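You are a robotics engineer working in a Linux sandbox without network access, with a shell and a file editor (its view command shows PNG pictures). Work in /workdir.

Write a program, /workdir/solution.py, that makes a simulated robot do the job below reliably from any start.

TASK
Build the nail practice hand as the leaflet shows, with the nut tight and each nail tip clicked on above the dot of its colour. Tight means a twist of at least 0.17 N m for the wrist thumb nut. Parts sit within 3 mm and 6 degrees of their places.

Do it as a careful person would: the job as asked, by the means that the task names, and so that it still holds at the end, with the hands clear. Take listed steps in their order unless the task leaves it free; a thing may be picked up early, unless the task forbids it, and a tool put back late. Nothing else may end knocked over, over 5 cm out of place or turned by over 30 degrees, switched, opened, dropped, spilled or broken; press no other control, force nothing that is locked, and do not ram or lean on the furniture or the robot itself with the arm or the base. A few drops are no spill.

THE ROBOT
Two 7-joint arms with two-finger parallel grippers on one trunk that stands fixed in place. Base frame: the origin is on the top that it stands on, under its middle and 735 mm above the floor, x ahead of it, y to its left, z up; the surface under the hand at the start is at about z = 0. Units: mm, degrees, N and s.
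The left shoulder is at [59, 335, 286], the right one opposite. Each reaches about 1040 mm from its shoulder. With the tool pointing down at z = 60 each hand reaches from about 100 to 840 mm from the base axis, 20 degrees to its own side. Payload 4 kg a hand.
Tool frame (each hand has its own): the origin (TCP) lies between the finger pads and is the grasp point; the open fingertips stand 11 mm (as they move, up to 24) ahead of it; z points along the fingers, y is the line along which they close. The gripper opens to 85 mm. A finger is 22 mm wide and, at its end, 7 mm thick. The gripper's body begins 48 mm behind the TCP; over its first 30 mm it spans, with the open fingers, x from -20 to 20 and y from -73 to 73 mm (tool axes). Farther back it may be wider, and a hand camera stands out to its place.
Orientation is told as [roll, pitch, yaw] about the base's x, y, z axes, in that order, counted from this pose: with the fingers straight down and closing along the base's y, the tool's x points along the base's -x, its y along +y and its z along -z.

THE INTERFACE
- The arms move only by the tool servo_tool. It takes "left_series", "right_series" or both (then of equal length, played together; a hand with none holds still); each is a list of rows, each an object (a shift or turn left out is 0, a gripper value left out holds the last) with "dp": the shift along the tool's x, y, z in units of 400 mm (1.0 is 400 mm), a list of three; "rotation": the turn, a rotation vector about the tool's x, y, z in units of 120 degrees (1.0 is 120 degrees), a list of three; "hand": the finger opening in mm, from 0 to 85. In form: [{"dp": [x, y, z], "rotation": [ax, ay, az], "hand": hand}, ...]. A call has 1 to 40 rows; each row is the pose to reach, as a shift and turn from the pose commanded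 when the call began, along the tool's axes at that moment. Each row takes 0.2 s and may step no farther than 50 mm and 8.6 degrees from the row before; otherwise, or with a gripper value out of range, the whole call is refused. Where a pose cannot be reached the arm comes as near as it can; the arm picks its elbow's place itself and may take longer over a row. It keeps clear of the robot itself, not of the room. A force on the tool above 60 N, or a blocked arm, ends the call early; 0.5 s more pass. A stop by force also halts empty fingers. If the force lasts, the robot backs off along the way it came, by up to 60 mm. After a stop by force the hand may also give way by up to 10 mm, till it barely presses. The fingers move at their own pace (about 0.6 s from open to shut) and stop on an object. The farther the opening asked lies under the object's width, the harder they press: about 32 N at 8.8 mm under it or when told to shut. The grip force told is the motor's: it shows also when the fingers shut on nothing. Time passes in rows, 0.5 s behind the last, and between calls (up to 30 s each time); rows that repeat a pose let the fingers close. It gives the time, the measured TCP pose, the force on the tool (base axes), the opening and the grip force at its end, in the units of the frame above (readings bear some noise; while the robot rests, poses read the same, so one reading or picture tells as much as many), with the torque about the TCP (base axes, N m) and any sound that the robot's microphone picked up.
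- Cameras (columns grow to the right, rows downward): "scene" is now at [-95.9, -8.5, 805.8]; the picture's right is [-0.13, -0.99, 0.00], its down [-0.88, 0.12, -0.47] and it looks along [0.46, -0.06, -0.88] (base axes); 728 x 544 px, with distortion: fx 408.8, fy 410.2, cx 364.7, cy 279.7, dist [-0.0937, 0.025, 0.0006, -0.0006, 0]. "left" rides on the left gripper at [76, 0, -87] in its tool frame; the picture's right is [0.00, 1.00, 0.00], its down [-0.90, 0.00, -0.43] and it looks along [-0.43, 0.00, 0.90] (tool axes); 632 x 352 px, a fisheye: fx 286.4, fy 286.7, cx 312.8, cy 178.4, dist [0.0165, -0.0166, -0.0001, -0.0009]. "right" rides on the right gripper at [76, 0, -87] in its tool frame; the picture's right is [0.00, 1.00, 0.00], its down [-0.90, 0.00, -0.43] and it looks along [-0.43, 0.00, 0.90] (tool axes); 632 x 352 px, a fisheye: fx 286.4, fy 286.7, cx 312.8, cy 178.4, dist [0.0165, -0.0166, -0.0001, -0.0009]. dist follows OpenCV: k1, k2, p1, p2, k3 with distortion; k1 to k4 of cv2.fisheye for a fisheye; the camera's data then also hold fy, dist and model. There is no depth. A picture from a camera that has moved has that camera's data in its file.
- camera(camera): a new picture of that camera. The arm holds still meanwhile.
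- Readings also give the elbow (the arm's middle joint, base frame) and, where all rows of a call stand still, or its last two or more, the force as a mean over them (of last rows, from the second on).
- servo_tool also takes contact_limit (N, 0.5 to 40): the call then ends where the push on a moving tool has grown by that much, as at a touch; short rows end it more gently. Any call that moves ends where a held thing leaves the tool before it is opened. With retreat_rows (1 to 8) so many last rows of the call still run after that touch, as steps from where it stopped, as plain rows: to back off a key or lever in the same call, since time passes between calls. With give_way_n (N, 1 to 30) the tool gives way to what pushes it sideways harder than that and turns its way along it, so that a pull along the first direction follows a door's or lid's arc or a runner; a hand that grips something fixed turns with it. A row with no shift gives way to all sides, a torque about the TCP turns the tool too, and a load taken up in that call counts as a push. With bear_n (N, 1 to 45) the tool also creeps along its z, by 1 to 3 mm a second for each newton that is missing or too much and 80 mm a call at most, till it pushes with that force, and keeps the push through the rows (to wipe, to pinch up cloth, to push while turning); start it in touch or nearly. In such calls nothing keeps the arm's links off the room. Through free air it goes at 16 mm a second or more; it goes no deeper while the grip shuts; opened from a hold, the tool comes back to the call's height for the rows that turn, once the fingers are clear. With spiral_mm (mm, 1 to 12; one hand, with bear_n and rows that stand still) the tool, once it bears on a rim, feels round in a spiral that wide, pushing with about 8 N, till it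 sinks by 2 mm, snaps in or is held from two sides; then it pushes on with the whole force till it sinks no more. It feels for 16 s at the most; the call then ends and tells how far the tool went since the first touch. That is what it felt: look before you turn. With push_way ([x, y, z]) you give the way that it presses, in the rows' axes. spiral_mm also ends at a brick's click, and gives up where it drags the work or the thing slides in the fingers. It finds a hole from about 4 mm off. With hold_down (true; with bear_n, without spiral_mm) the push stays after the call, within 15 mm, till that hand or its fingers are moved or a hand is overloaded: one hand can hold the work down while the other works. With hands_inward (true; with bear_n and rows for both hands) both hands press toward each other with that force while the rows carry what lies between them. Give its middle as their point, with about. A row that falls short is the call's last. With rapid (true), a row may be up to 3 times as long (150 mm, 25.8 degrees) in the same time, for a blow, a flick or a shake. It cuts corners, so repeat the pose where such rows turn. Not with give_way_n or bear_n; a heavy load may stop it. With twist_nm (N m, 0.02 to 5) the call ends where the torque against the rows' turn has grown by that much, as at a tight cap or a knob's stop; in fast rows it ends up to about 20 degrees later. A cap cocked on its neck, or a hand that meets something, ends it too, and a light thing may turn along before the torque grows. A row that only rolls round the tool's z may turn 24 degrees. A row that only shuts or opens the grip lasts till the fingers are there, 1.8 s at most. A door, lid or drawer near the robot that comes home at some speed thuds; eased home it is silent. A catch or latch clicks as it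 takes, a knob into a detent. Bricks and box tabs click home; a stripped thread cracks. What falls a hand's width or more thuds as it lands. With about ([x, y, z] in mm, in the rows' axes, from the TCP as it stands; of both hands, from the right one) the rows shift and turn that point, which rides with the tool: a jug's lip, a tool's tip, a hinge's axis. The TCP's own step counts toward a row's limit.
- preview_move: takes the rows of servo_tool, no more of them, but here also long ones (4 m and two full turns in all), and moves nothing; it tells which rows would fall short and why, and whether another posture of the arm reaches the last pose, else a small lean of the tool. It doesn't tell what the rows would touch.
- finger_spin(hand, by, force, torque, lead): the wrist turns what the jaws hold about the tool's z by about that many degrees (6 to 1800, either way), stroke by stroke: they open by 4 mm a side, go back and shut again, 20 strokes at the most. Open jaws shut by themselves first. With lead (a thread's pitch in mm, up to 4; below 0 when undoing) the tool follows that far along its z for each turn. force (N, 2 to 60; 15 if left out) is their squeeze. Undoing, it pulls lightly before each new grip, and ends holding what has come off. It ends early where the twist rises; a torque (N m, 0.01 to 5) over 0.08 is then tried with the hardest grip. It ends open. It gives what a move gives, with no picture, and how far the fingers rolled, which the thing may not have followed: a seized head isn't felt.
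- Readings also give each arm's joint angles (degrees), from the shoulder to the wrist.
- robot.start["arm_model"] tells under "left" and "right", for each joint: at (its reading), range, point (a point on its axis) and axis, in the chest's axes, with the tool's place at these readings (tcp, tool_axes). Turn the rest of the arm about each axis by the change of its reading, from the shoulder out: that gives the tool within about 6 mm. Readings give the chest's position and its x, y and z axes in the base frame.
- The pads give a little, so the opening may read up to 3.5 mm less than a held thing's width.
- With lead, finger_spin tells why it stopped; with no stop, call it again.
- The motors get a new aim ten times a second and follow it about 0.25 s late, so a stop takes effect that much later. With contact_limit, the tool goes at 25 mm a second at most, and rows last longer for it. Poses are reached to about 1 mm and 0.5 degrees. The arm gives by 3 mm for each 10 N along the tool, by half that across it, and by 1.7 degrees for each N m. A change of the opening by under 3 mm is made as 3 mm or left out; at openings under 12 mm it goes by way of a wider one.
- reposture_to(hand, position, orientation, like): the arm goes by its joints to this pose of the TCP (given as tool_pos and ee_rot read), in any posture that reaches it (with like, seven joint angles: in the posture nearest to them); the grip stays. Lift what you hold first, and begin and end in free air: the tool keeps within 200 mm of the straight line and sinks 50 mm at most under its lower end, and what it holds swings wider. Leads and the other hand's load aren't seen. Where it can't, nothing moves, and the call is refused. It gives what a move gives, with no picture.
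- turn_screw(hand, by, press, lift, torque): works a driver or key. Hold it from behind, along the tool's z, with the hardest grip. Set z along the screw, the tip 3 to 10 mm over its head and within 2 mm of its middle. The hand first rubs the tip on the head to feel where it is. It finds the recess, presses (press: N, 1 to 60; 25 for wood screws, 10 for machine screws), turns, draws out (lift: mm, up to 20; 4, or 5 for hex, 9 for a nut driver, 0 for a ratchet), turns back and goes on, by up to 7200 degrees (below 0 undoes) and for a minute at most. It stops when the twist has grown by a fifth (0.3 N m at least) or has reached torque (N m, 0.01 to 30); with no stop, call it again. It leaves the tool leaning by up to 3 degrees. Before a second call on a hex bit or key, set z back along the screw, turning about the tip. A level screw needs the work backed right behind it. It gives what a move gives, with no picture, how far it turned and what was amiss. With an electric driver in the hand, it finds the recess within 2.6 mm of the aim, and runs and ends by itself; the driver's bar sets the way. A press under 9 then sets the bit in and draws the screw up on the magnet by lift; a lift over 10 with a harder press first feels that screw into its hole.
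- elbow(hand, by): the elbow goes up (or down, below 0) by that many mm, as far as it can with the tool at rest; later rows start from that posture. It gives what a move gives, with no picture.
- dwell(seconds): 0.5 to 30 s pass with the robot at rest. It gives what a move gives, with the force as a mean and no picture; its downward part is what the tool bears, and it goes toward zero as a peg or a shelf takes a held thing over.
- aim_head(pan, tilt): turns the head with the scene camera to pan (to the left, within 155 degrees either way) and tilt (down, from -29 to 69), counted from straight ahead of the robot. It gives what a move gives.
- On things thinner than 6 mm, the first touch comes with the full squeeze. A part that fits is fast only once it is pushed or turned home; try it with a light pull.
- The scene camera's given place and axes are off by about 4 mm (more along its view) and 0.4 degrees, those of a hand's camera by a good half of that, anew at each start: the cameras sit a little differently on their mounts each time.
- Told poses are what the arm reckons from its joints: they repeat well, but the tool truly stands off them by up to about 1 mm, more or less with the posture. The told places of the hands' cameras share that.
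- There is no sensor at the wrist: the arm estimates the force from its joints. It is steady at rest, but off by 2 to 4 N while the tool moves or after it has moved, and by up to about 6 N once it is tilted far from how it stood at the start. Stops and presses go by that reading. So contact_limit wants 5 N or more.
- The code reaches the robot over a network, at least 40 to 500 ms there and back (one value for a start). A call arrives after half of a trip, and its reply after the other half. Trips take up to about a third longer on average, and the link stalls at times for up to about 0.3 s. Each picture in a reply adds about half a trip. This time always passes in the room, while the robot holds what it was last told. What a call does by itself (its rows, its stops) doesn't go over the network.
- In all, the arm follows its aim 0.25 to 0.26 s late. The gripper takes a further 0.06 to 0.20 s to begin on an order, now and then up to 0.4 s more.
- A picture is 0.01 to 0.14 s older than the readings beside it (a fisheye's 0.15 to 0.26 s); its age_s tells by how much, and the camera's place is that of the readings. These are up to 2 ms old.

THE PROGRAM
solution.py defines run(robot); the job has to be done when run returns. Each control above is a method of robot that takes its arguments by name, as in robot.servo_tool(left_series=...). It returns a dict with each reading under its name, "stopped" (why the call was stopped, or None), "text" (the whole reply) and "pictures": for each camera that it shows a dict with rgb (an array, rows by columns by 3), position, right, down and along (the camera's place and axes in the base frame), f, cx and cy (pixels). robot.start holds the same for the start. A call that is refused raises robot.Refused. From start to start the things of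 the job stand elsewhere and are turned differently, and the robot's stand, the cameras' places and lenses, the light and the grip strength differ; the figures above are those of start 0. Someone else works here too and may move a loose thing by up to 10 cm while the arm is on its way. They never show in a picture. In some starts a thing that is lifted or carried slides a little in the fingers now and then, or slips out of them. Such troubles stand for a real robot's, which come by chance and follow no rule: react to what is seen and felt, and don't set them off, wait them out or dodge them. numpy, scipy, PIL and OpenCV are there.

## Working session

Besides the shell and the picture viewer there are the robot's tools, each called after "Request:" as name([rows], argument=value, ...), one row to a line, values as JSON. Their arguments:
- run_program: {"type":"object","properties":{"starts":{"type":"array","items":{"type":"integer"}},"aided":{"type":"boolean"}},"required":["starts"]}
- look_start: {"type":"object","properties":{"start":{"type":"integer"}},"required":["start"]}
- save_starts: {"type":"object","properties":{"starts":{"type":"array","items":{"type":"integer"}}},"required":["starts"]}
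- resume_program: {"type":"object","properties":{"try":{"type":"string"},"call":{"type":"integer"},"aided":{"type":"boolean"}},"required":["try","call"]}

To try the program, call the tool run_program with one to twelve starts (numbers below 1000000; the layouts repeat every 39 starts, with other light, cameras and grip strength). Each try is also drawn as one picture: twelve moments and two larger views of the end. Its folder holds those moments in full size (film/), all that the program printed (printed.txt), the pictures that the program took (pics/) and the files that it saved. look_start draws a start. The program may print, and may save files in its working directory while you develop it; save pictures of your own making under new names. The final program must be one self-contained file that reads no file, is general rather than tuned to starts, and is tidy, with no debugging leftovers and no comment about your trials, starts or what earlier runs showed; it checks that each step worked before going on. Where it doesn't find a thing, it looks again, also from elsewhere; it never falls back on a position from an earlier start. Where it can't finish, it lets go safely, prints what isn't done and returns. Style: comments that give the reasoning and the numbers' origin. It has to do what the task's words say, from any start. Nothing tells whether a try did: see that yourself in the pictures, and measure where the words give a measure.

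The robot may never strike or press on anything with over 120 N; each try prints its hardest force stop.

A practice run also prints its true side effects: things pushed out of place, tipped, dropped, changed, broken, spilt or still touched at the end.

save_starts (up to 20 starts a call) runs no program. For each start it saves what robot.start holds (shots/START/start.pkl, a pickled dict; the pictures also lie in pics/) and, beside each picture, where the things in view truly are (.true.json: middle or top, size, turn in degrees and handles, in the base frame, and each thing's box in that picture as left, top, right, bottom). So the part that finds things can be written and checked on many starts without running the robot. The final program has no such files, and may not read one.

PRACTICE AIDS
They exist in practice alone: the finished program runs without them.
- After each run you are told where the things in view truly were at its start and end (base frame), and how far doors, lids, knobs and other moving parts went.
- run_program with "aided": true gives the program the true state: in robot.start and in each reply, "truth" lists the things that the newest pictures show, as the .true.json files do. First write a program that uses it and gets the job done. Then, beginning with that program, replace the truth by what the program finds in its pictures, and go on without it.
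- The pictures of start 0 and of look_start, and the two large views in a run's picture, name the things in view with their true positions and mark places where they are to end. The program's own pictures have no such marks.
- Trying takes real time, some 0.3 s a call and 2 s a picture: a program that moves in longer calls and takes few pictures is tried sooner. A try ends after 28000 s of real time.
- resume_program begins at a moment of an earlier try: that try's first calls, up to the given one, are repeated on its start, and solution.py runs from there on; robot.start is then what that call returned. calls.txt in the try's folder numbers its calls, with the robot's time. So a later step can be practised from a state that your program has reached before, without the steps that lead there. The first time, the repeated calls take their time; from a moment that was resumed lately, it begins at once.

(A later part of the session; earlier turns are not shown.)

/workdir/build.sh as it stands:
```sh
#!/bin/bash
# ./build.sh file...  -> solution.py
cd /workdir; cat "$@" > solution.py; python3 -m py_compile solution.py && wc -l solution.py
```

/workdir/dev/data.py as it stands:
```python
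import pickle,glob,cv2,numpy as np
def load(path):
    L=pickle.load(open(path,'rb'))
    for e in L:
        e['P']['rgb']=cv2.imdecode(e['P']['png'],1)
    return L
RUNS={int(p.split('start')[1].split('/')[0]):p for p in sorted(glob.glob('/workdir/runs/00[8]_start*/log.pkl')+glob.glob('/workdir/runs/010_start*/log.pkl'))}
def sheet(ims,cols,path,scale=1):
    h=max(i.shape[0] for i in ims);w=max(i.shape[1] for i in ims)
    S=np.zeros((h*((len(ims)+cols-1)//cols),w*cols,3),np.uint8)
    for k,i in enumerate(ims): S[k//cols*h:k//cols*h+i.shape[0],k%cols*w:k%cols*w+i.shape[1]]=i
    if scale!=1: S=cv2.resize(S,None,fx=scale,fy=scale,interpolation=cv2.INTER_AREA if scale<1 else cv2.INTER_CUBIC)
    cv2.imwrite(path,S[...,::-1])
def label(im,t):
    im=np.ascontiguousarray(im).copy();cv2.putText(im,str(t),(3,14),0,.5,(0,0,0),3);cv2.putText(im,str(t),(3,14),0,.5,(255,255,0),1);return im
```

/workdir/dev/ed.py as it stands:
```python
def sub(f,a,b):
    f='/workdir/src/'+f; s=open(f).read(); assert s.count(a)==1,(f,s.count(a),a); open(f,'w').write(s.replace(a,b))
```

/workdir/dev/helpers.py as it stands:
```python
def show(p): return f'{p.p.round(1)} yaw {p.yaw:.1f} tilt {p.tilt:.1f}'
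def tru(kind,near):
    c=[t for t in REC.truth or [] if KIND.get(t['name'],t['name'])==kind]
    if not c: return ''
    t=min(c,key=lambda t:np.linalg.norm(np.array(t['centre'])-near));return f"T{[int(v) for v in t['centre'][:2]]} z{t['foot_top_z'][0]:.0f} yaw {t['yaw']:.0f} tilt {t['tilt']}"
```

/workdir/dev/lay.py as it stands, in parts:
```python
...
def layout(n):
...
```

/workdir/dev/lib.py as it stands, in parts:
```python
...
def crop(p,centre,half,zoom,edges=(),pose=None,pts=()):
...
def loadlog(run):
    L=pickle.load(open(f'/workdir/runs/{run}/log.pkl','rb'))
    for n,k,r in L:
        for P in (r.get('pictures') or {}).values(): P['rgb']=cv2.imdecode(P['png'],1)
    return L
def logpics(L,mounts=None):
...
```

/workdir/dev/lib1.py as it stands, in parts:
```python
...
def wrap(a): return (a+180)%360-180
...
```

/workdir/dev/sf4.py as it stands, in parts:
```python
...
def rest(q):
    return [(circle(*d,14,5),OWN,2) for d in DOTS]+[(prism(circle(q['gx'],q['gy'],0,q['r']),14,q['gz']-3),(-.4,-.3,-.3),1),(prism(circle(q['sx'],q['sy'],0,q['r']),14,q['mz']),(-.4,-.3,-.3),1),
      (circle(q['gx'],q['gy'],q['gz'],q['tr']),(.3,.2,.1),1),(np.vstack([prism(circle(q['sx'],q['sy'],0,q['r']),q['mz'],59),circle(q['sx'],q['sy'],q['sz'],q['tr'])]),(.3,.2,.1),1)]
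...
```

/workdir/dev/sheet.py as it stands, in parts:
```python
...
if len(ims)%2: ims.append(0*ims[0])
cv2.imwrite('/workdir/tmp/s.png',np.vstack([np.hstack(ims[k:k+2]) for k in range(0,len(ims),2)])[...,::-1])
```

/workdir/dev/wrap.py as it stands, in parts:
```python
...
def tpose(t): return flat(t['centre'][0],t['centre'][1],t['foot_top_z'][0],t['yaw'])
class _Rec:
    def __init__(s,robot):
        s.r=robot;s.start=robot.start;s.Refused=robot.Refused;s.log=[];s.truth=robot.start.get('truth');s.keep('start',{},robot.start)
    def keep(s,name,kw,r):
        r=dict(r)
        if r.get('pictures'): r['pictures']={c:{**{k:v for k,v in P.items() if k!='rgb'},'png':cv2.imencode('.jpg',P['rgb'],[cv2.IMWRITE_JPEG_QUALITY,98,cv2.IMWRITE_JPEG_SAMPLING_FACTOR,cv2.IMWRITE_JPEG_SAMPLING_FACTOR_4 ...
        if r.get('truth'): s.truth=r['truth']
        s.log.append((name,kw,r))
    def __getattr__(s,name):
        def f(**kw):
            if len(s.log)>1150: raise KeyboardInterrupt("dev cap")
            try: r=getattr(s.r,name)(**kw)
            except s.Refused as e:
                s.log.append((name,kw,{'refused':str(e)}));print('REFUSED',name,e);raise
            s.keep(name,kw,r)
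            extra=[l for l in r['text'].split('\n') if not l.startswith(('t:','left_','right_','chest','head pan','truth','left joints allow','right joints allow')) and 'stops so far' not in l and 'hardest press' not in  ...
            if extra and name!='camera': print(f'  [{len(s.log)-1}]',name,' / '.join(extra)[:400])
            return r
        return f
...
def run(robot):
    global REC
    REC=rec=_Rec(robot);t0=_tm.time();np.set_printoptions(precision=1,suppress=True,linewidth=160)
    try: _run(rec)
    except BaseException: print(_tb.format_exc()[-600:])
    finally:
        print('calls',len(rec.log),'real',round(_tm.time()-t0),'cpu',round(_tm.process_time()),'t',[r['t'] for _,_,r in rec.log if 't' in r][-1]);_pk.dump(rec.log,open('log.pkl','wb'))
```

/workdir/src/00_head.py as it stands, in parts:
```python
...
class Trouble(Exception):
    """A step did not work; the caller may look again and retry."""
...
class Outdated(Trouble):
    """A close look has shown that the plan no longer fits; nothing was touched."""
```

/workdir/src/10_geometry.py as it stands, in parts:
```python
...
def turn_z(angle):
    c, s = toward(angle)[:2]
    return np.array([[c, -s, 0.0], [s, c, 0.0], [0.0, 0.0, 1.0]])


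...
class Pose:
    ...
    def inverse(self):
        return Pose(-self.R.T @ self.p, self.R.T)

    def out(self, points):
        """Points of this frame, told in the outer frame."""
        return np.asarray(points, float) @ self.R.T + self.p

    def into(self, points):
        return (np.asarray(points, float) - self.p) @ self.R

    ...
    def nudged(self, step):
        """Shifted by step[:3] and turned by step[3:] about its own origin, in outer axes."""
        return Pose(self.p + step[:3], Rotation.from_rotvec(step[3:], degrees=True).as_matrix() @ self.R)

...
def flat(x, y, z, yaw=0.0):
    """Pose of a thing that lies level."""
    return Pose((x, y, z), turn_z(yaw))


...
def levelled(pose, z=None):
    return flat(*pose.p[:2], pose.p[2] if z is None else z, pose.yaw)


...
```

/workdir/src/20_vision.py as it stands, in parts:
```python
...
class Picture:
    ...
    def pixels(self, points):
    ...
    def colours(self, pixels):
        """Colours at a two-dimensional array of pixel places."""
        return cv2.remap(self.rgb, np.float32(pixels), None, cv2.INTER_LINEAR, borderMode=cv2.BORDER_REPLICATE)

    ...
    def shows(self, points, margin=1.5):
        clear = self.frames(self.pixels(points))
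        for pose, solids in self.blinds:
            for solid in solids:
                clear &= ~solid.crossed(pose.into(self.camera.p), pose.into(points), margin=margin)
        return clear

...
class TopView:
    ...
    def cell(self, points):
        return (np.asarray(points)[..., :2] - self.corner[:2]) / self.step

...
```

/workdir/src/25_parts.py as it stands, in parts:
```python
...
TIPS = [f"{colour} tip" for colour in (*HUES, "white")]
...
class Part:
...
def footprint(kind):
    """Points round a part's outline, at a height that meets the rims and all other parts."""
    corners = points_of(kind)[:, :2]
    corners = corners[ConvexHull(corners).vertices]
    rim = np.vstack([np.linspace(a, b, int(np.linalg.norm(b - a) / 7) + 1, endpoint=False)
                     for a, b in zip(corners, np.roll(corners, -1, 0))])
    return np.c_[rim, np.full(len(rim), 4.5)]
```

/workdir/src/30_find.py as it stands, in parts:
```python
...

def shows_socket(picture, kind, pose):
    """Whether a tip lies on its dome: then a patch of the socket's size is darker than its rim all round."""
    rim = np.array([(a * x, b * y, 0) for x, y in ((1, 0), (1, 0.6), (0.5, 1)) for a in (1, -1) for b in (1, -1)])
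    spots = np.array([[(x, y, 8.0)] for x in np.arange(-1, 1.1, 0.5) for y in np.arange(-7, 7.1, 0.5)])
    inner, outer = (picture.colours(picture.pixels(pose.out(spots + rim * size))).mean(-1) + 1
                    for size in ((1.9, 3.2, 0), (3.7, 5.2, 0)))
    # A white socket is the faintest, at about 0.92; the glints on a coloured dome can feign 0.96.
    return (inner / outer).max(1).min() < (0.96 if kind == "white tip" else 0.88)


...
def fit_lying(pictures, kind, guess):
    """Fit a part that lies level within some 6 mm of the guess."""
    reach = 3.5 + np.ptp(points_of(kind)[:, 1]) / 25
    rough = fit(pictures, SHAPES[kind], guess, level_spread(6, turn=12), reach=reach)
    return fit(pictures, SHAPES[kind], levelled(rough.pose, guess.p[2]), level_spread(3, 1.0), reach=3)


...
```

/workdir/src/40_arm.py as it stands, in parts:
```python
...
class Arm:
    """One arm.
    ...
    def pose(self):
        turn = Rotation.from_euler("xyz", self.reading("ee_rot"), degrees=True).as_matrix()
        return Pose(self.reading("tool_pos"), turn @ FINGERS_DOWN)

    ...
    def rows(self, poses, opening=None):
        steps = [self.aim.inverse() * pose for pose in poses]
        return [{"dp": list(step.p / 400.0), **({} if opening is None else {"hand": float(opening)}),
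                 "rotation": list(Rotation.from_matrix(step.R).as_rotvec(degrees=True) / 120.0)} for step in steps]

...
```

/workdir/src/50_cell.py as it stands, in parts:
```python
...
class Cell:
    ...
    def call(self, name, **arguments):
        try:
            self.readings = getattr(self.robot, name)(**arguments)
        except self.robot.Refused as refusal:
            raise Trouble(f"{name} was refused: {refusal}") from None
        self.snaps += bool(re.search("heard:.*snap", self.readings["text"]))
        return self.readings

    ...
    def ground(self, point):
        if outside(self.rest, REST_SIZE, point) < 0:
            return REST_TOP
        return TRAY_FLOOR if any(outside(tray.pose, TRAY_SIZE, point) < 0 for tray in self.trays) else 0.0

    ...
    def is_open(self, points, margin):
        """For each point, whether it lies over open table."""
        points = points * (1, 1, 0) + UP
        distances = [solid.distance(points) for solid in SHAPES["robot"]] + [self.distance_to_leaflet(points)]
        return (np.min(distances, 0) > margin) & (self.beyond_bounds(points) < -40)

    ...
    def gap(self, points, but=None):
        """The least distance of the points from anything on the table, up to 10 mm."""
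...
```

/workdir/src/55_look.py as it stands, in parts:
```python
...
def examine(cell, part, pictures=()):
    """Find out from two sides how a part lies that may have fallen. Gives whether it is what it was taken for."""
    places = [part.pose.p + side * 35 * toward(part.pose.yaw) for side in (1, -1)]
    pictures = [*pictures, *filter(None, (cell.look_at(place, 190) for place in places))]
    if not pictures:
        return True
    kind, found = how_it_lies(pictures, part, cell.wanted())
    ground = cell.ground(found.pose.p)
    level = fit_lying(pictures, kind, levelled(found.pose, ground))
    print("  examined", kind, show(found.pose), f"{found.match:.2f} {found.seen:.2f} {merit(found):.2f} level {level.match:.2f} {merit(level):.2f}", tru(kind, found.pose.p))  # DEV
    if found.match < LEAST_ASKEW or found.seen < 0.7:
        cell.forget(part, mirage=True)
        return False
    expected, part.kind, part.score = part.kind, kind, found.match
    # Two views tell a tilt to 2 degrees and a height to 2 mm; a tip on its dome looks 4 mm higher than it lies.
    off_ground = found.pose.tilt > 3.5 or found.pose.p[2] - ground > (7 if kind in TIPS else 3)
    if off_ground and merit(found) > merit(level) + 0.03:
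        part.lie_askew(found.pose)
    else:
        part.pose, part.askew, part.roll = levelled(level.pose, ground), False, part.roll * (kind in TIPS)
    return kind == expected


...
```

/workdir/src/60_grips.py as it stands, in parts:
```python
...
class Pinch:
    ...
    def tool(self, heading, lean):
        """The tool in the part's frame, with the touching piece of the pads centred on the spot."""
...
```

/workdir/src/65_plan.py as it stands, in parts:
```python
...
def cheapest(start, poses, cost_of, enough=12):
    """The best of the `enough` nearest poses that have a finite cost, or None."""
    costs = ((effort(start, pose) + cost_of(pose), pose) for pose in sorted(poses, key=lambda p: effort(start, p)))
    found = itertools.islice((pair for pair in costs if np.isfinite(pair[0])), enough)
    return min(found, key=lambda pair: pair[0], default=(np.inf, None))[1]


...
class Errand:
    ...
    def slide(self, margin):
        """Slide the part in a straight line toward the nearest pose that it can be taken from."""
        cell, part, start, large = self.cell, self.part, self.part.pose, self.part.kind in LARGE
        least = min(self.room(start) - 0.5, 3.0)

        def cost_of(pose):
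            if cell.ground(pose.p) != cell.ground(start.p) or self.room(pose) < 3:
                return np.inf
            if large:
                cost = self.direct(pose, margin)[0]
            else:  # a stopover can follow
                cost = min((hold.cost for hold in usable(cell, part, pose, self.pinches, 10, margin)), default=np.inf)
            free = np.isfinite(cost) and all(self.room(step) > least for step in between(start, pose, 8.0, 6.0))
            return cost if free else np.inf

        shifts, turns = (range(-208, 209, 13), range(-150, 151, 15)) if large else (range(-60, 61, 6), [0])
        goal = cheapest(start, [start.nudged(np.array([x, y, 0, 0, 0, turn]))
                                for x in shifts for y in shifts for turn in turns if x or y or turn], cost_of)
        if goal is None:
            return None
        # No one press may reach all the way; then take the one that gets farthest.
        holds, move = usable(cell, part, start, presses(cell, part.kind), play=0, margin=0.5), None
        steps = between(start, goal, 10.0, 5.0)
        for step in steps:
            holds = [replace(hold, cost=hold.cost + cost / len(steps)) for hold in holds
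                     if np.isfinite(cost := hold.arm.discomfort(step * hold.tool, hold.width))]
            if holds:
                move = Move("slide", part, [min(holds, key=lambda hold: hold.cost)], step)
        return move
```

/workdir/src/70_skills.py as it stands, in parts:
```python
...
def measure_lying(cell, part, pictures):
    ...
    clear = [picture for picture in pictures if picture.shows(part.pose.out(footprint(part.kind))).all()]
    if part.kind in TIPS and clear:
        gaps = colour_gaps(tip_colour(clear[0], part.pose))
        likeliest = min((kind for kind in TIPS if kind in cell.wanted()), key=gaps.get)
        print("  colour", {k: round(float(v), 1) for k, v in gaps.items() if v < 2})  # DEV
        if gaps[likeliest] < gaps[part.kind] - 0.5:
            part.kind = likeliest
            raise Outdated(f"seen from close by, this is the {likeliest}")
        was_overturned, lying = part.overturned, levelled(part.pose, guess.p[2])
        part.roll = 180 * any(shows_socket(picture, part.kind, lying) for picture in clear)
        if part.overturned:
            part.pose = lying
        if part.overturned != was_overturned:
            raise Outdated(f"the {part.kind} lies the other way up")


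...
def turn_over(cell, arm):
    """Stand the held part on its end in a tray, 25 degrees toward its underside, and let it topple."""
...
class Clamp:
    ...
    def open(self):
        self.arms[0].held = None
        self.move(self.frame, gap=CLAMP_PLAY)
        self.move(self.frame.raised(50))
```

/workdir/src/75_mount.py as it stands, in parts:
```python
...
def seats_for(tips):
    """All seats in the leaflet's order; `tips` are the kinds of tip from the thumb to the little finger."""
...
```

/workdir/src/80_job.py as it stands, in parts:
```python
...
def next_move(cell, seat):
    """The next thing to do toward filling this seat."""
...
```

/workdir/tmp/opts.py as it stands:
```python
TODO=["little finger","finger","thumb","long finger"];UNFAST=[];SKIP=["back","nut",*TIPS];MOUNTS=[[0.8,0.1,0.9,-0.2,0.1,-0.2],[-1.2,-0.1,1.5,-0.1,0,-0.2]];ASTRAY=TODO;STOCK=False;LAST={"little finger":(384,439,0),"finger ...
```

```bash
cd /workdir; grep -n "^==\|^--\|Trying\|Planning\|Going on\|CRASH\|NO ROUTE\|STRAY\|REFUSED\|thud\|left the tool" runs/031_start24/printed.txt | cut -c1-210 | head -40; echo; sed -n '/== pink/,/== purple/p' runs/031_start1/printed.txt | grep -v "^survey\|  rest\|^elbow\|  ->\|  tray" | cut -c1-190 | head -70
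```

```text
15:== palm 50
36:-- slide palm [('right', [28.0, 20.0])] [791.5 -19.6   5. ] yaw 148.0 tilt 0.0 87
49:-- mount palm [('right', [-121.0, -30.0])] None 112
60:== little finger 141
61:-- mount little finger [('left', [-90.0, 0.0])] None 141
66:  [159] servo_tool stopped in row 10 (left hand): the held thing left the tool; the commanded pose is now the measured one
67:Trying again: the little finger has slipped out of the jaws.
77:-- carry pink tip [('right', [-40.0, 30.0])] [755.9 -53.8   4. ] yaw 72.8 tilt 0.0 190
90:-- carry white tip [('right', [132.0, 10.0])] [764.8 -25.2   4. ] yaw 132.8 tilt 0.0 220
95:Planning anew: the white tip lies otherwise than planned for.
97:-- carry white tip [('right', [130.0, 10.0])] [764.8 -25.2   4. ] yaw -47.2 tilt 0.0 233
108:Trying again: no arm gets hold of the little finger.
118:-- carry purple tip [('right', [70.0, -20.0])] [784.6 -62.7   4. ] yaw 102.8 tilt 0.0 291
129:-- carry thumb [('left', [179.0, 10.0])] [800.3  89.5   4. ] yaw -107.2 tilt 0.0 323
139:Trying again: no arm gets hold of the little finger.
149:Trying again: no arm gets hold of the little finger.
159:Trying again: no arm gets hold of the little finger.
169:Trying again: no arm gets hold of the little finger.
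179:Trying again: no arm gets hold of the little finger.

== pink tip 413
-- slide pink tip [('left', [-11.0, 0.0])] [298.3 -84.4   4.3] yaw -11.1 tilt 0.0 413
  stock [('purple tip', [230.0, 36.0], 0.95), ('pink tip', [279.0, -84.0], 0.9)] dropped []
  ways 0.430 0.241
  located pink tip [278.9 -84.6   4.1] yaw -11.0 tilt 0.0 0.86 1.00 0.43 T[281, -85] z4 yaw -10 tilt 0
  colour {'red tip': 1.8, 'pink tip': 0.8}
  pressed [ 0.5 -0.8 -0.7 -0.1 -0.1 -0.2] [-0.5  1.1  3.9]
  slid [19.4  0.2  0.   0.   0.  -0.1] [-0.7 -0.2  4.3]
  stock [('purple tip', [230.0, 35.0], 0.97), ('teal tip', [309.0, -257.0], 0.94), ('pink tip', [298.0, -84.0], 0.91)] dropped []
  now [298.3 -84.4   4.1] yaw -11.1 tilt 0.0 T[300, -85] z4 yaw -10 tilt 0
-- mount pink tip [('right', [79.0, 0.0])] None 433
  stock [('pink tip', [299.0, -85.0], 0.92)] dropped []
  ways 0.510 0.274
  located pink tip [299.1 -84.7   4.4] yaw -10.7 tilt 0.0 0.92 1.00 0.41 T[300, -85] z4 yaw -10 tilt 0
  colour {'pink tip': 0.5}
  at grip [-0.   0.2 -0.1 -0.2  0.2 -0.4] [0.7 1.2 1.1]
  ground -0.8 [0.  1.2 3.4] 4.4
  gripped 14.0 29.0 [ 0.1  0.2  0.  -0.   0.   0.5] 0.93
  [451] servo_tool stopped in row 6 (right hand): the held thing left the tool; the commanded pose is now the measured one
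Trying again: the pink tip has slipped out of the jaws.
  sits pink tip [ 2.4  1.6  0.5 -0.   0.   3.8] 0.43 1.00 T[236, -8] z0 yaw -94 tilt 180 wanted [245.6 215.2  37. ] yaw -81.0 tilt 0.0 False
search pink tip 250 [300. -30.   0.] 746
  stock [('purple tip', [230.0, 34.0], 0.97), ('teal tip', [308.0, -258.0], 0.94), ('pink tip', [233.0, -7.0], 0.88)] dropped []
  examined pink tip [234.7  -7.5   5.3] yaw 86.7 tilt 0.0 0.95 1.00 0.64 level 0.84 0.37 T[236, -8] z0 yaw -94 tilt 180
-- mount pink tip [('right', [176.0, 0.0])] None 473
  stock [('purple tip', [231.0, 34.0], 0.97), ('pink tip', [235.0, -8.0], 0.85)] dropped []
  ways 0.286 0.161
  located pink tip [235.2  -8.3   2.5] yaw 88.1 tilt 0.0 0.77 1.00 0.49 T[236, -8] z0 yaw -94 tilt 180
  colour {'pink tip': 0.6}
Planning anew: the pink tip lies the other way up.
  examined pink tip [234.8  -8.1   4.4] yaw 86.3 tilt 0.0 0.95 1.00 0.62 level 0.90 0.47 T[236, -8] z0 yaw -94 tilt 180
-- turn pink tip [('left', [176.0, 65.0])] None 489
  stock [] dropped []
  ways 0.538 0.390
  located pink tip [233.5  -7.2   0.4] yaw 87.2 tilt 0.0 0.93 1.00 0.39 T[236, -8] z0 yaw -94 tilt 180
  colour {'pink tip': 0.7}
Planning anew: the pink tip lies the other way up.
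  examined pink tip [234.7  -7.6   4.4] yaw 86.0 tilt 0.0 0.97 1.00 0.73 level 0.93 0.55 T[236, -8] z0 yaw -94 tilt 180
-- mount pink tip [('right', [176.0, 0.0])] None 505
  stock [('purple tip', [231.0, 35.0], 0.97), ('pink tip', [235.0, -8.0], 0.85)] dropped []
  ways 0.258 0.141
  located pink tip [235.9  -8.1   1.8] yaw 88.6 tilt 0.0 0.76 1.00 0.50 T[236, -8] z0 yaw -94 tilt 180
  colour {'pink tip': 0.5}
Planning anew: the pink tip lies the other way up.
  examined pink tip [234.7  -8.2   4.2] yaw 86.5 tilt 0.0 0.96 1.00 0.65 level 0.92 0.52 T[236, -8] z0 yaw -94 tilt 180
-- turn pink tip [('left', [176.0, 65.0])] None 521
  stock [] dropped []
  ways 0.356 0.260
  located pink tip [232.9  -7.3   0.6] yaw 87.4 tilt 0.0 0.84 0.57 0.48 T[236, -8] z0 yaw -94 tilt 180
  colour {'pink tip': 0.7}
Planning anew: the pink tip lies the other way up.
  examined pink tip [234.6  -7.6   4.3] yaw 86.2 tilt 0.0 0.96 1.00 0.67 level 0.90 0.50 T[236, -8] z0 yaw -94 tilt 180
-- mount pink tip [('right', [175.0, 0.0])] None 537
  stock [('purple tip', [231.0, 35.0], 0.97), ('pink tip', [235.0, -8.0], 0.85)] dropped []
  ways 0.221 0.134
  located pink tip [235.4  -8.1   2.2] yaw 88.3 tilt 0.0 0.74 1.00 0.52 T[236, -8] z0 yaw -94 tilt 180
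  colour {'pink tip': 0.6}
Planning anew: the pink tip lies the other way up.
  examined pink tip [234.9  -8.1   4.1] yaw 87.1 tilt 0.0 0.93 1.00 0.59 level 0.90 0.46 T[236, -8] z0 yaw -94 tilt 180
-- turn pink tip [('left', [176.0, 65.0])] None 553
  stock [] dropped []
  ways 0.411 0.277
  located pink tip [233.5  -7.4   0.7] yaw 87.8 tilt 0.0 0.86 0.57 0.45 T[236, -8] z0 yaw -94 tilt 180
  colour {'pink tip': 0.7}
Planning anew: the pink tip lies the other way up.
  examined pink tip [234.6  -7.5   4. ] yaw 86.3 tilt 0.0 0.94 1.00 0.60 level 0.90 0.47 T[236, -8] z0 yaw -94 tilt 180
-- mount pink tip [('right', [177.0, 0.0])] None 569
  stock [('purple tip', [231.0, 35.0], 0.97), ('pink tip', [235.0, -8.0], 0.86)] dropped []
  ways 0.157 0.100
  located pink tip [235.6  -8.3   1.6] yaw 89.3 tilt 0.0 0.69 1.00 0.54 T[236, -8] z0 yaw -94 tilt 180
```

```bash
cd /workdir; export OMP_NUM_THREADS=1 OPENBLAS_NUM_THREADS=1; ls -la runs/031_start1 | head -12; grep "^mount" runs/031_start1/printed.txt runs/031_start24/printed.txt | cut -c1-140; cat > dev/_a.py <<'E'
from lib import *
np.set_printoptions(precision=2,suppress=True,linewidth=160)
L=loadlog('031_start1');ims=[]
P=flat(235,-7.6,0.3,87)
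for i,cam,p,t,r in logpics(L):
    if 462<i<530 and cam!='scene' and p.shows(P.out(footprint('pink tip'))).all():
        d=p.camera.p-P.p;ang=np.degrees(np.arccos(d[2]/np.linalg.norm(d)))
        print(i,cam,round(ang),round(np.linalg.norm(d)),shows_socket(p,'pink tip',P))
        im=crop(p,P.p+(0,0,4),22,160);cv2.putText(im,str(i),(2,12),0,.45,(0,0,0));ims.append(im)
ims=ims[:12]+[np.zeros((160,160,3),np.uint8)]*(12-len(ims[:12]))
cv2.imwrite('/workdir/tmp/s.png',np.vstack([np.hstack(ims[:6]),np.hstack(ims[6:])])[...,::-1])
E
cd dev; python3 _a.py
```

```text
total 26048
drwxr-xr-x  4 agent agent     4096 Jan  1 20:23 .
drwxr-xr-x 83 agent agent     4096 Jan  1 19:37 ..
-rw-r--r--  1 agent agent    20327 Jan  1  1970 calls.txt
drwxr-xr-x  2 agent agent     4096 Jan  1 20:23 film
-rw-r--r--  1 agent agent  1588894 Jan  1  1970 film.png
-rw-r--r--  1 agent agent 24843614 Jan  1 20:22 log.pkl
drwxr-xr-x  2 agent agent    20480 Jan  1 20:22 pics
-rw-r--r--  1 agent agent    35389 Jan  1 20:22 printed.txt
-rw-r--r--  1 agent agent   141054 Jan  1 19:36 solution.py
runs/031_start1/printed.txt:mount left 4 [-1.8  3.  -3.8 -0.1  0.  -0.1 -2.4 -1.6  0.1]
runs/031_start1/printed.txt:mount right 4 [ 2.5  0.1 -0.  -0.1  0.1  0.   1.5  2.4 -0. ]
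runs/031_start24/printed.txt:mount left 4 [ 0.1  0.9  6.2  0.  -0.2 -0.  -1.8 -1.7 -0.1]
runs/031_start24/printed.txt:mount right 4 [ 1.4  0.7  0.1 -0.4  0.1  0.   2.8 -0.4  0. ]
466 left 15 263 True
469 left 11 194 False
472 left 10 193 True
479 right 0 154 False
482 right 27 170 False
485 right 10 193 False
488 right 11 193 False
498 left 19 176 False
501 left 11 193 False
504 left 10 193 True
511 right 0 155 False
514 right 27 170 False
517 right 10 192 False
520 right 11 193 False
```

View /workdir/tmp/s.png

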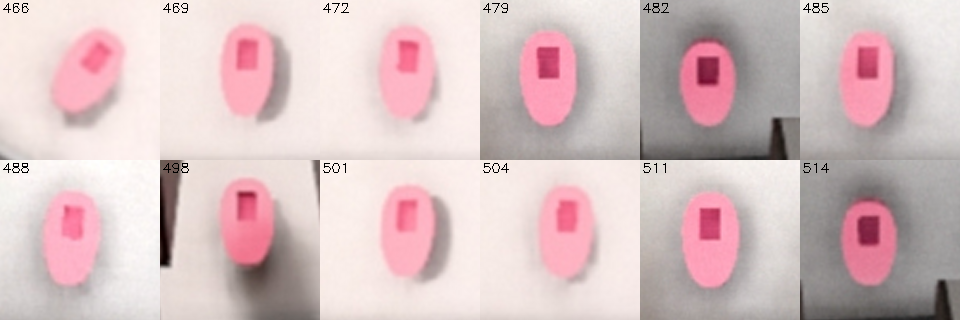

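```bash
cd /workdir; export OMP_NUM_THREADS=1 OPENBLAS_NUM_THREADS=1; cat >> dev/lib.py <<'E'
def mounts_of(run):
    out={}
    for l in open(f'/workdir/runs/{run}/printed.txt'):
        if l.startswith('mount '): out[l.split()[1]]=np.array(l[l.index('[')+1:l.index(']')].split(),float)[:6]
    return out
KIND={'palm piece':'palm','hand back piece':'back','wrist thumb nut':'nut','practice thumb':'thumb','practice finger':'finger','practice long finger':'long finger','practice little finger':'little finger',**{c+' nail tip':c+' tip' for c in('red','pink','purple','teal','white')}}
E
cat > dev/_a.py <<'E'
from lib import *
import collections
np.set_printoptions(precision=2,suppress=True,linewidth=160)
def ratio(picture,pose,mode):
    rim = np.array([(a * x, b * y, 0) for x, y in ((1, 0), (1, 0.6), (0.5, 1)) for a in (1, -1) for b in (1, -1)])
    spots = np.array([[(x, y, 8.0)] for x in np.arange(-1.5, 1.6, 0.5) for y in np.arange(-7, 7.1, 0.5)])
    inner, outer = (picture.colours(picture.pixels(pose.out(spots + rim * size))).mean(-1) + 1 for size in ((1.9, 3.2, 0), (3.7, 5.2, 0)))
    return (inner/outer).max(1).min() if mode==0 else np.sort(inner/outer,1)[:,-3].min()
R=collections.defaultdict(list)
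for run in sorted(glob.glob('/workdir/runs/0[23]*/log.pkl')):
    run=run.split('/')[3]
    try: L=loadlog(run)
    except Exception: continue
    for i,cam,p,T,r in logpics(L,mounts_of(run)):
        if cam=='scene': continue
        for t in T or []:
            k=KIND.get(t['name'])
            if k in TIPS and t['centre'][2]<10 and r[cam+'_opening']>16:
                P=flat(*t['centre'][:2],0 if t['centre'][2]<6 else 4,t['yaw']);d=p.camera.p-P.p;D=np.linalg.norm(d)
                if D<200 and d[2]>0.8*D and p.shows(P.out(footprint(k))).all():
                    f=fit_lying([p],k,P);P=levelled(f.pose,P.p[2])
                    R[k,t['tilt']>90].append([ratio(p,P,m) for m in (0,1)])
for k in sorted(R):
    a=np.array(R[k]);print(k,len(a),np.percentile(a[:,0],[0,5,50,95,100]),np.percentile(a[:,1],[0,5,50,95,100]))
E
cd dev; python3 _a.py
```

```text
('pink tip', False) 55 [0.99 1.   1.01 1.03 1.04] [0.98 0.99 1.   1.02 1.02]
('pink tip', True) 89 [0.49 0.53 0.82 0.91 0.93] [0.47 0.51 0.8  0.88 0.9 ]
('purple tip', False) 96 [0.97 0.99 1.02 1.05 1.08] [0.94 0.96 1.   1.02 1.05]
('purple tip', True) 3 [0.43 0.45 0.69 0.71 0.71] [0.4  0.42 0.66 0.68 0.68]
('red tip', False) 30 [0.96 0.98 1.02 1.05 1.07] [0.9  0.92 0.98 1.01 1.02]
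('teal tip', False) 39 [0.95 0.98 1.01 1.04 1.1 ] [0.92 0.94 0.99 1.01 1.04]
('white tip', False) 31 [1.   1.   1.   1.01 1.01] [1. 1. 1. 1. 1.]
```

```bash
cd /workdir; export OMP_NUM_THREADS=1 OPENBLAS_NUM_THREADS=1; cat > dev/_a.py <<'E'
from ed import sub
sub('70_skills.py','''        was_overturned, lying = part.overturned, levelled(part.pose, guess.p[2])
        part.roll = 180 * any(shows_socket(picture, part.kind, lying) for picture in clear)
        if part.overturned:
            part.pose = lying
        if part.overturned != was_overturned:
            raise Outdated(f"the {part.kind} lies the other way up")
''','''    lying = levelled(part.pose, guess.p[2])
    if part.overturned:
        part.pose = lying
    elif part.kind in cell.astray and shows_socket(clear, part.kind, lying):
        part.pose, part.roll = lying, 180
        raise Outdated(f"the {part.kind} lies on its dome")
''')
sub('30_find.py','''def shows_socket(picture, kind, pose):
    """Whether a tip lies on its dome: then a patch of the socket's size is darker than its rim all round."""
    rim = np.array([(a * x, b * y, 0) for x, y in ((1, 0), (1, 0.6), (0.5, 1)) for a in (1, -1) for b in (1, -1)])
    spots = np.array([[(x, y, 8.0)] for x in np.arange(-1, 1.1, 0.5) for y in np.arange(-7, 7.1, 0.5)])
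    inner, outer = (picture.colours(picture.pixels(pose.out(spots + rim * size))).mean(-1) + 1
                    for size in ((1.9, 3.2, 0), (3.7, 5.2, 0)))
    # A white socket is the faintest, at about 0.92; the glints on a coloured dome can feign 0.96.
    return (inner / outer).max(1).min() < (0.96 if kind == "white tip" else 0.88)
''','''def shows_socket(pictures, kind, pose):
    """Whether a tip lies on its dome: then in some views a patch of the socket's size is darker than its rim all round."""
    rim = np.array([(a * x, b * y, 0) for x, y in ((1, 0), (1, 0.6), (0.5, 1)) for a in (1, -1) for b in (1, -1)])
    spots = np.array([[(x, y, 8.0)] for x in np.arange(-1.5, 1.6, 0.5) for y in np.arange(-7, 7.1, 0.5)])

    def darkness(picture):
        inner, outer = (picture.colours(picture.pixels(pose.out(spots + rim * size))).mean(-1) + 1
                        for size in ((1.9, 3.2, 0), (3.7, 5.2, 0)))
        return (inner / outer).max(1).min()

    # A white socket is the faintest, at about 0.92; the glints on a coloured dome can feign 0.95.
    return kind in TIPS and any(darkness(picture) < (0.96 if kind == "white tip" else 0.91) for picture in pictures)
''')
sub('55_look.py','''        part.pose, part.askew, part.roll = levelled(level.pose, ground), False, part.roll * (kind in TIPS)
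''','''        part.pose, part.askew, part.roll = levelled(level.pose, ground), False, part.roll * (kind in TIPS)
        part.roll = part.roll or 180 * shows_socket(pictures, kind, part.pose)
''')
sub('65_plan.py','''        shifts, turns = (range(-208, 209, 13), range(-150, 151, 15)) if large else (range(-60, 61, 6), [0])
        goal = cheapest(start, [start.nudged(np.array([x, y, 0, 0, 0, turn]))
''','''        # A small part isn't turned by the pads. Mostly it needs a short way, but out of a gap a long one.
        shifts = range(-208, 209, 13) if large else [k * (5 + abs(k) / 2) for k in range(-14, 15)]
        turns = range(-150, 151, 15) if large else [0]
        goal = cheapest(start, [start.nudged(np.r_[turn_z(start.yaw) @ (x, y, 0), 0, 0, turn])
''')
E
cd dev; python3 _a.py; cat lay.py; sed -n 50,80p t_route.py
```

```text
from lib import *
import json,time
KIND={'palm piece':'palm','hand back piece':'back','wrist thumb nut':'nut','practice thumb':'thumb','practice finger':'finger','practice long finger':'long finger','practice little finger':'little finger',**{c+' nail tip':c+' tip' for c in('red','pink','purple','teal','white')}}
def things(n):
    T=[]
    for f in sorted(glob.glob(f'/workdir/shots/{n}/pics/*.true.json')):
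        j=json.load(open(f))
        for t in (j if isinstance(j,list) else j['things']):
            if not any(t['name']==u['name'] and t['centre']==u['centre'] for u in T): T.append(t)
    if n in RUNS:
        for e in pickle.load(open(RUNS[n],'rb')):
            for t in e['truth']:
                if sum(u['name']==t['name'] for u in T)<(2 if t['name']=='practice finger' else 1) and not any(t['name']==u['name'] and np.linalg.norm(np.subtract(t['centre'],u['centre']))<20 for u in T): T.append(t)
    return T
class Fake:
    def __init__(s,n): s.start=pickle.load(open(f'/workdir/shots/{n}/start.pkl','rb'))
def layout(n):
    cell=Cell(Fake(n));T=things(n);first=lambda k:[tpose(t) for t in T if t['name']==k][0]
    cell.leaflet=first('practice hand leaflet');cell.rest=first('practice hand rest')
    C=pickle.load(open('/workdir/tmp/trays.pkl','rb')) if os.path.exists('/workdir/tmp/trays.pkl') else {}
    if n not in C:
        C[n]=[(k,*t.pose.p[:2],t.pose.yaw) for k,t in find_trays(Picture(cell.robot.start['pictures']['scene']),cell.rest).items()];pickle.dump(C,open('/workdir/tmp/trays.pkl','wb'))
    cell.trays=[Part(k,flat(x,y,0,a)) for k,x,y,a in C[n]]
    for tray,name in zip(cell.trays,('palm parts tray','finger parts tray')):
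        if any(t['name']==name for t in T): tray.pose=first(name);tray.true=True
    cell.loose=[Part(KIND[t['name']],tpose(t)) for t in T if t['name'] in KIND];cell.mark_bounds()
    return cell
def seats():
    out=[('palm',PALM_ON_REST)];F={}
    for k in (4,1,0,3,2):
        kind,peg,direction,dot=DIGITS[k];F[k]=PALM_ON_REST*flat(*peg,LEDGE,direction)*flat(*-ring_of(kind));out.append((kind,F[k]))
    out+=[('back',PALM_ON_REST.raised(BLOCK_TOP)),('nut',PALM_ON_REST*flat(*PIN_HOLES[1],BLOCK_TOP+BACK_TOP))]
    return out+[(c+' tip',F[k]*flat(0,tenon_of(DIGITS[k][0])[1]-SOCKET,NAIL_BED)) for k,c in enumerate(('red','white','pink','purple','teal'))]
if __name__=='__main__':
  for n in range(26):
    cell=layout(n);msg=[];t0=time.time()
    for kind,seat in seats():
        c=[p for p in cell.loose if p.kind==kind]
        if not c: msg.append(kind+':?');cell.built.append(Part(kind,seat));continue
        part=c[0]
        if kind!='back':
            H=holds_at(cell,part,part.pose);D=holds_at(cell,part,cell.rest*seat,[h for h in H if h.grip.mounts and (kind!='nut' or abs(heading_and_lean(h.tool)[1])<1)])
            if not H: msg.append(f'{kind}:NONE{part.pose.p[:2].round()}')
            elif not D: msg.append(f'{kind}:stage')
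            elif D[0].cost>9: msg.append(f'{kind}:{D[0].cost:.0f}')
        cell.loose.remove(part);part.pose=seat;cell.built.append(part)
    print(n,[(t.pose.p[:2].round().tolist(),round(t.pose.yaw),hasattr(t,'true')) for t in cell.trays[:1]],msg,round(time.time()-t0,1))
            if not m: msg.append('STUCK');break
            h=m.holds[0];arm=h.arm;p=m.part;op=min(h.width+(10 if m.how!='slide' and p.kind!='back' else 0),85)
            if m.how=='mount' and kind=='back':
                cell.two_views(arm,carry_poses(p.pose,E.seat)[-1]*h.tool,E.seat.out(seat.focus))
            if len(cell.two_views(arm,(p.pose*h.tool).raised(HOVER),p.pose.out(points_of(p.kind)),op))<2: msg.append('1view')
            if m.how=='mount':
                if msg or kind=='back' or h.cost>10: msg.append(f'take {h.cost:.0f} '+' '.join(hs(h,part.pose) for h in m.holds)+f' turn {wrap(E.seat.yaw-part.pose.yaw):.0f}')
                if kind=='back':
                    C=Clamp(cell,p,m.holds);arm.line(C.tools(p.pose.raised(HOVER),7)[0])
                    if not C.arms[1].travel(C.tools(p.pose.raised(HOVER+25),30)[1],16): msg.append('MATE FAILS')
                    for a,t in zip(C.arms,C.tools(E.seat.raised(55),7)): K.put(a,t);a.aim=t
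                else:
                    arm.held=Part(kind,h.tool.inverse());arm.grip=0
                    if len(cell.two_views(arm,levelled(E.seat,CARRY_HEIGHT)*h.tool,E.seat.out(seat.focus)))<2: msg.append('1view@seat')
                    arm.held=None;t=(E.seat*h.tool).raised(HOVER);K.put(arm,t);arm.aim=t
                break
            msg.append(f'{m.how} {p.kind if p is not part else ""} {hs(h,p.pose)} {p.pose.step_to(m.goal)[[0,1,5]].round().astype(int).tolist()}');p.pose=m.goal
            t=(m.goal*h.tool).raised(HOVER)
            if m.how=='carry': arm.held=Part(p.kind,h.tool.inverse());arm.grip=0;cell.go(arm,t);arm.held=None
            else: K.put(arm,t);arm.aim=t;cell.look_at(m.goal.p,220)
        except Trouble as e: msg.append('TROUBLE '+str(e));arm.held=None
        if msg: print('  ',kind,*msg,f'{time.time()-t1:.0f}s',sep=' | ',flush=True)
        cell.loose.remove(part);cell.built.append(seat)
    print('   routes',len(STAT),'via',sum(k>2 for _,k in STAT),'fail',sum(k==0 for _,k in STAT),'max s %.1f'%max(STAT)[0],'rows',K.rows,'total %.0fs'%(time.time()-t0))
```

```bash
cd /workdir; export OMP_NUM_THREADS=1 OPENBLAS_NUM_THREADS=1; cat > dev/t_fallplan.py <<'E'
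from lay import *
import lib
# offline: does the planner find a way for parts that have fallen anywhere on their way?
lib.search=lambda *a:None;lib.examine=lambda *a:True
def turn_spot(cell,arm,part,hold):
    arm.held=Part(part.kind,hold.tool.inverse(),roll=part.roll);arm.grip=hold.width;cell.loose.remove(part)
    class Done(Exception): pass
    def go(*a): raise Done
    cell.go=go
    try: turn_over(cell,arm)
    except Done: return True
    except Trouble: return False
    finally: arm.held=None
seed,count,which=int(sys.argv[1]),int(sys.argv[2]),sys.argv[3]
rng=np.random.default_rng(seed);only=set(map(int,sys.argv[4:]))
for case in range(count):
    n=int(rng.integers(26));cell=layout(n);cell.stock_taken=True;cell.seats=S=seats_for(['red tip','white tip','pink tip','purple tip','teal tip'])
    k=int(rng.choice({'f':[1,2,3,4,5],'t':[8,9,10,11,12],'n':[7],'p':[0]}[which]));seat=S[k]
    for s in S[:k]:
        c=[p for p in cell.loose if p.kind==s.kind]
        if c: cell.loose.remove(c[0])
        cell.built.append(s)
    c=[p for p in cell.loose if p.kind==seat.kind]
    if not c: continue
    part=c[0];goal=(cell.rest*seat.pose).p
    for other in c[1:]: other.kind='thumb' if seat.kind!='thumb' else 'finger';other.score=0
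    for _ in range(999):
        p=part.pose.p+(goal-part.pose.p)*rng.uniform(0,1.05)+rng.normal(0,30,3);pose=flat(*p[:2],cell.ground(p),rng.uniform(0,360))
        pts=pose.out(footprint(part.kind))
        inner=pose.out(np.vstack([footprint(part.kind)*(f,f,1) for f in (1,.5,0)]))
        if cell.gap(inner,but=part)>0 and all(cell.ground(q)==pose.p[2] for q in pts) and cell.is_open(pts,5).all(): break
    part.pose=pose;part.roll=float(rng.choice({'f':[0,90,-90,180],'t':[0,180],'n':[0],'p':[0]}[which]));part.askew=bool(part.roll) and which=='f'
    if only and case not in only: continue
    t0=time.time();msg=[];where=f'z{pose.p[2]:.0f} rest{cell.rest.into(pose.p)[:2].round()} yaw{wrap(pose.yaw-cell.rest.yaw):.0f} roll{part.roll:.0f} room{cell.gap(pts,but=part):.0f}'
    for r in range(7):
        try: m=next_move(cell,seat)
        except Trouble as e: msg.append('STUCK');break
        msg.append(m.how+('' if m.part is part else '*'))
        if m.how=='mount': break
        if m.how=='turn':
            if not turn_spot(cell,m.holds[0].arm,part,m.holds[0]): msg.append('NOROOM')
            break
        m.part.pose=m.goal
    else: msg.append('LOOP')
    print(case,'L',n,seat.kind,where,msg,f'{time.time()-t0:.0f}s',flush=True)
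E
cd dev; (timeout 570 python3 t_fallplan.py 1 80 f > ../tmp/r1.txt 2>&1 &) ; timeout 570 python3 t_fallplan.py 2 80 t > ../tmp/r2.txt 2>&1; wc -l ../tmp/r?.txt; grep -h "STUCK\|LOOP\|NOROOM\|Error" ../tmp/r1.txt ../tmp/r2.txt | cut -c1-160
```

```text
  80 ../tmp/r1.txt
  26 ../tmp/r2.txt
 106 total
7 L 1 purple tip z14 rest[-29. -45.] yaw91 roll0 room4 ['STUCK'] 65s
12 L 16 pink tip z14 rest[-24. -25.] yaw-58 roll180 room4 ['carry*', 'STUCK'] 152s
```

```bash
cd /workdir; cut -d'[' -f3 tmp/r1.txt | cut -d']' -f1 | sort | uniq -c; grep "z14" tmp/r1.txt | cut -c1-120|head; cat tmp/r2.txt | cut -c1-130; pgrep -af t_fallplan
```

```text
     24 'carry', 'turn'
     17 'mount'
      5 'slide', 'carry', 'turn'
      1 'slide', 'mount'
      2 'slide', 'turn'
     31 'turn'
6 L 13 finger z14 rest[ 18. -32.] yaw-97 roll180 room4 ['slide', 'carry', 'turn'] 10s
36 L 23 finger z14 rest[ 46. -36.] yaw109 roll90 room4 ['slide', 'carry', 'turn'] 13s
50 L 0 thumb z14 rest[ 50. -31.] yaw-56 roll90 room2 ['slide', 'turn'] 12s
63 L 18 little finger z14 rest[ -3. -35.] yaw-63 roll90 room4 ['carry', 'turn'] 3s
0 L 21 white tip z4 rest[133. 295.] yaw75 roll180 room9 ['slide', 'turn'] 4s
1 L 4 teal tip z0 rest[123. 297.] yaw62 roll0 room10 ['mount'] 0s
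2 L 12 teal tip z14 rest[ 57. -20.] yaw55 roll0 room4 ['mount'] 52s
3 L 11 pink tip z0 rest[147. -42.] yaw-15 roll180 room10 ['turn'] 1s
4 L 15 pink tip z14 rest[ 62. -25.] yaw-99 roll180 room4 ['turn'] 61s
5 L 15 red tip z0 rest[144.   9.] yaw12 roll0 room10 ['mount'] 0s
6 L 16 purple tip z4 rest[-173.   42.] yaw104 roll0 room10 ['mount'] 0s
7 L 1 purple tip z14 rest[-29. -45.] yaw91 roll0 room4 ['STUCK'] 65s
8 L 15 teal tip z4 rest[199.  96.] yaw-162 roll180 room10 ['carry', 'turn'] 2s
9 L 3 teal tip z4 rest[-312.  -60.] yaw-37 roll0 room10 ['mount'] 0s
10 L 12 teal tip z4 rest[274.  69.] yaw128 roll180 room10 ['turn'] 1s
11 L 4 red tip z14 rest[84. 89.] yaw135 roll0 room4 ['mount'] 25s
12 L 16 pink tip z14 rest[-24. -25.] yaw-58 roll180 room4 ['carry*', 'STUCK'] 152s
13 L 0 red tip z0 rest[  64. -130.] yaw-43 roll180 room4 ['slide', 'turn'] 14s
14 L 15 white tip z0 rest[123. -10.] yaw62 roll0 room10 ['mount'] 0s
15 L 18 white tip z0 rest[281. -86.] yaw161 roll180 room0 ['carry', 'turn'] 1s
16 L 22 purple tip z14 rest[ 61. -80.] yaw-129 roll0 room4 ['slide', 'mount'] 22s
17 L 7 teal tip z14 rest[ -57. -104.] yaw161 roll180 room4 ['carry', 'turn'] 25s
18 L 4 red tip z14 rest[70. 80.] yaw-8 roll0 room4 ['mount'] 24s
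19 L 23 teal tip z0 rest[120. -41.] yaw-114 roll0 room10 ['mount'] 0s
20 L 24 purple tip z14 rest[83. -2.] yaw60 roll180 room4 ['slide', 'carry', 'turn'] 92s
21 L 19 teal tip z4 rest[100. 339.] yaw-120 roll0 room10 ['mount'] 0s
22 L 14 pink tip z0 rest[128. -65.] yaw168 roll180 room5 ['slide', 'carry', 'turn'] 8s
23 L 15 pink tip z4 rest[204.  73.] yaw-132 roll0 room2 ['slide', 'mount'] 4s
24 L 4 red tip z0 rest[139.  14.] yaw155 roll180 room10 ['carry', 'turn'] 1s
25 L 16 teal tip z4 rest[-323.   63.] yaw-160 roll0 room10 ['mount'] 0s
```

```bash
cd /workdir; cat > dev/slips.py <<'E'


# ---- dev experiment: every part is dropped once early on its way ----
_follow, _dropped = Arm.follow, set()
def _slip_follow(self, poses, opening=None, pressing=False, **options):
    key = self.held and (self.held.kind, len(self.cell.built))
    if key and key[0] in DROP and key not in _dropped and len(poses) > 6 and not pressing and not options and not self.held.overturned:
        rng = np.random.default_rng(int(abs(self.pose.p[0]) * 10))
        if rng.uniform() < 0.75:
            _dropped.add(key)
            k = int(rng.integers(1, len(poses) - 2)); rows = self.rows(poses[:k + 3])
            for r in rows[k:]: r['hand'] = float(min(self.grip + 14, 85))
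            self.cell.call('servo_tool', **{self.side + '_series': rows}); self.aim = self.pose
            kind, self.held = self.held.kind, None
            self.cell.last_seen[kind] = self.pose.p; self.cell.astray.add(kind)
            print('DROP', kind, len(REC.log), self.pose.p)
            raise Trouble(f"the {kind} has slipped out of the jaws")
    return _follow(self, poses, opening, pressing, **options)
Arm.follow = _slip_follow
E
python3 - <<'E'
s=open('/workdir/dev/wrap.py').read()
s=s.replace("len(s.log)>1150","len(s.log)>globals().get('CAP',1300)")
s=s.replace("""        print('calls',""","""        print('.'+' '*2600+'.');print(' | '.join(_NOTES)[-500:])
        print('calls',""")
s=s.replace("class _Rec:","""_NOTES=[];_print=print
def print(*a,**k):
    if a and isinstance(a[0],str) and a[0].startswith(('Trying','Stopping','Going on','Not done','The hand','CRASH','Letting','The arms')): _NOTES.append(a[0].replace('Trying again: ','')[:60])
    _print(*a,**k)
class _Rec:""")
s=s.replace("cv2.IMWRITE_JPEG_QUALITY,98","cv2.IMWRITE_JPEG_QUALITY,globals().get('QUALITY',98)")
open('/workdir/dev/wrap.py','w').write(s)
E
echo 'DROP=[k for k in KIT if k!="back"];CAP=2400;QUALITY=92' > tmp/opts.py; ./build.sh src/[0-8]*.py dev/helpers.py dev/slips.py tmp/opts.py dev/wrap.py; python3 dev/undef.py
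```

```text
2726 solution.py
undefined set()
unused {'CAP', 'QUALITY', 'tpose'} set()
```

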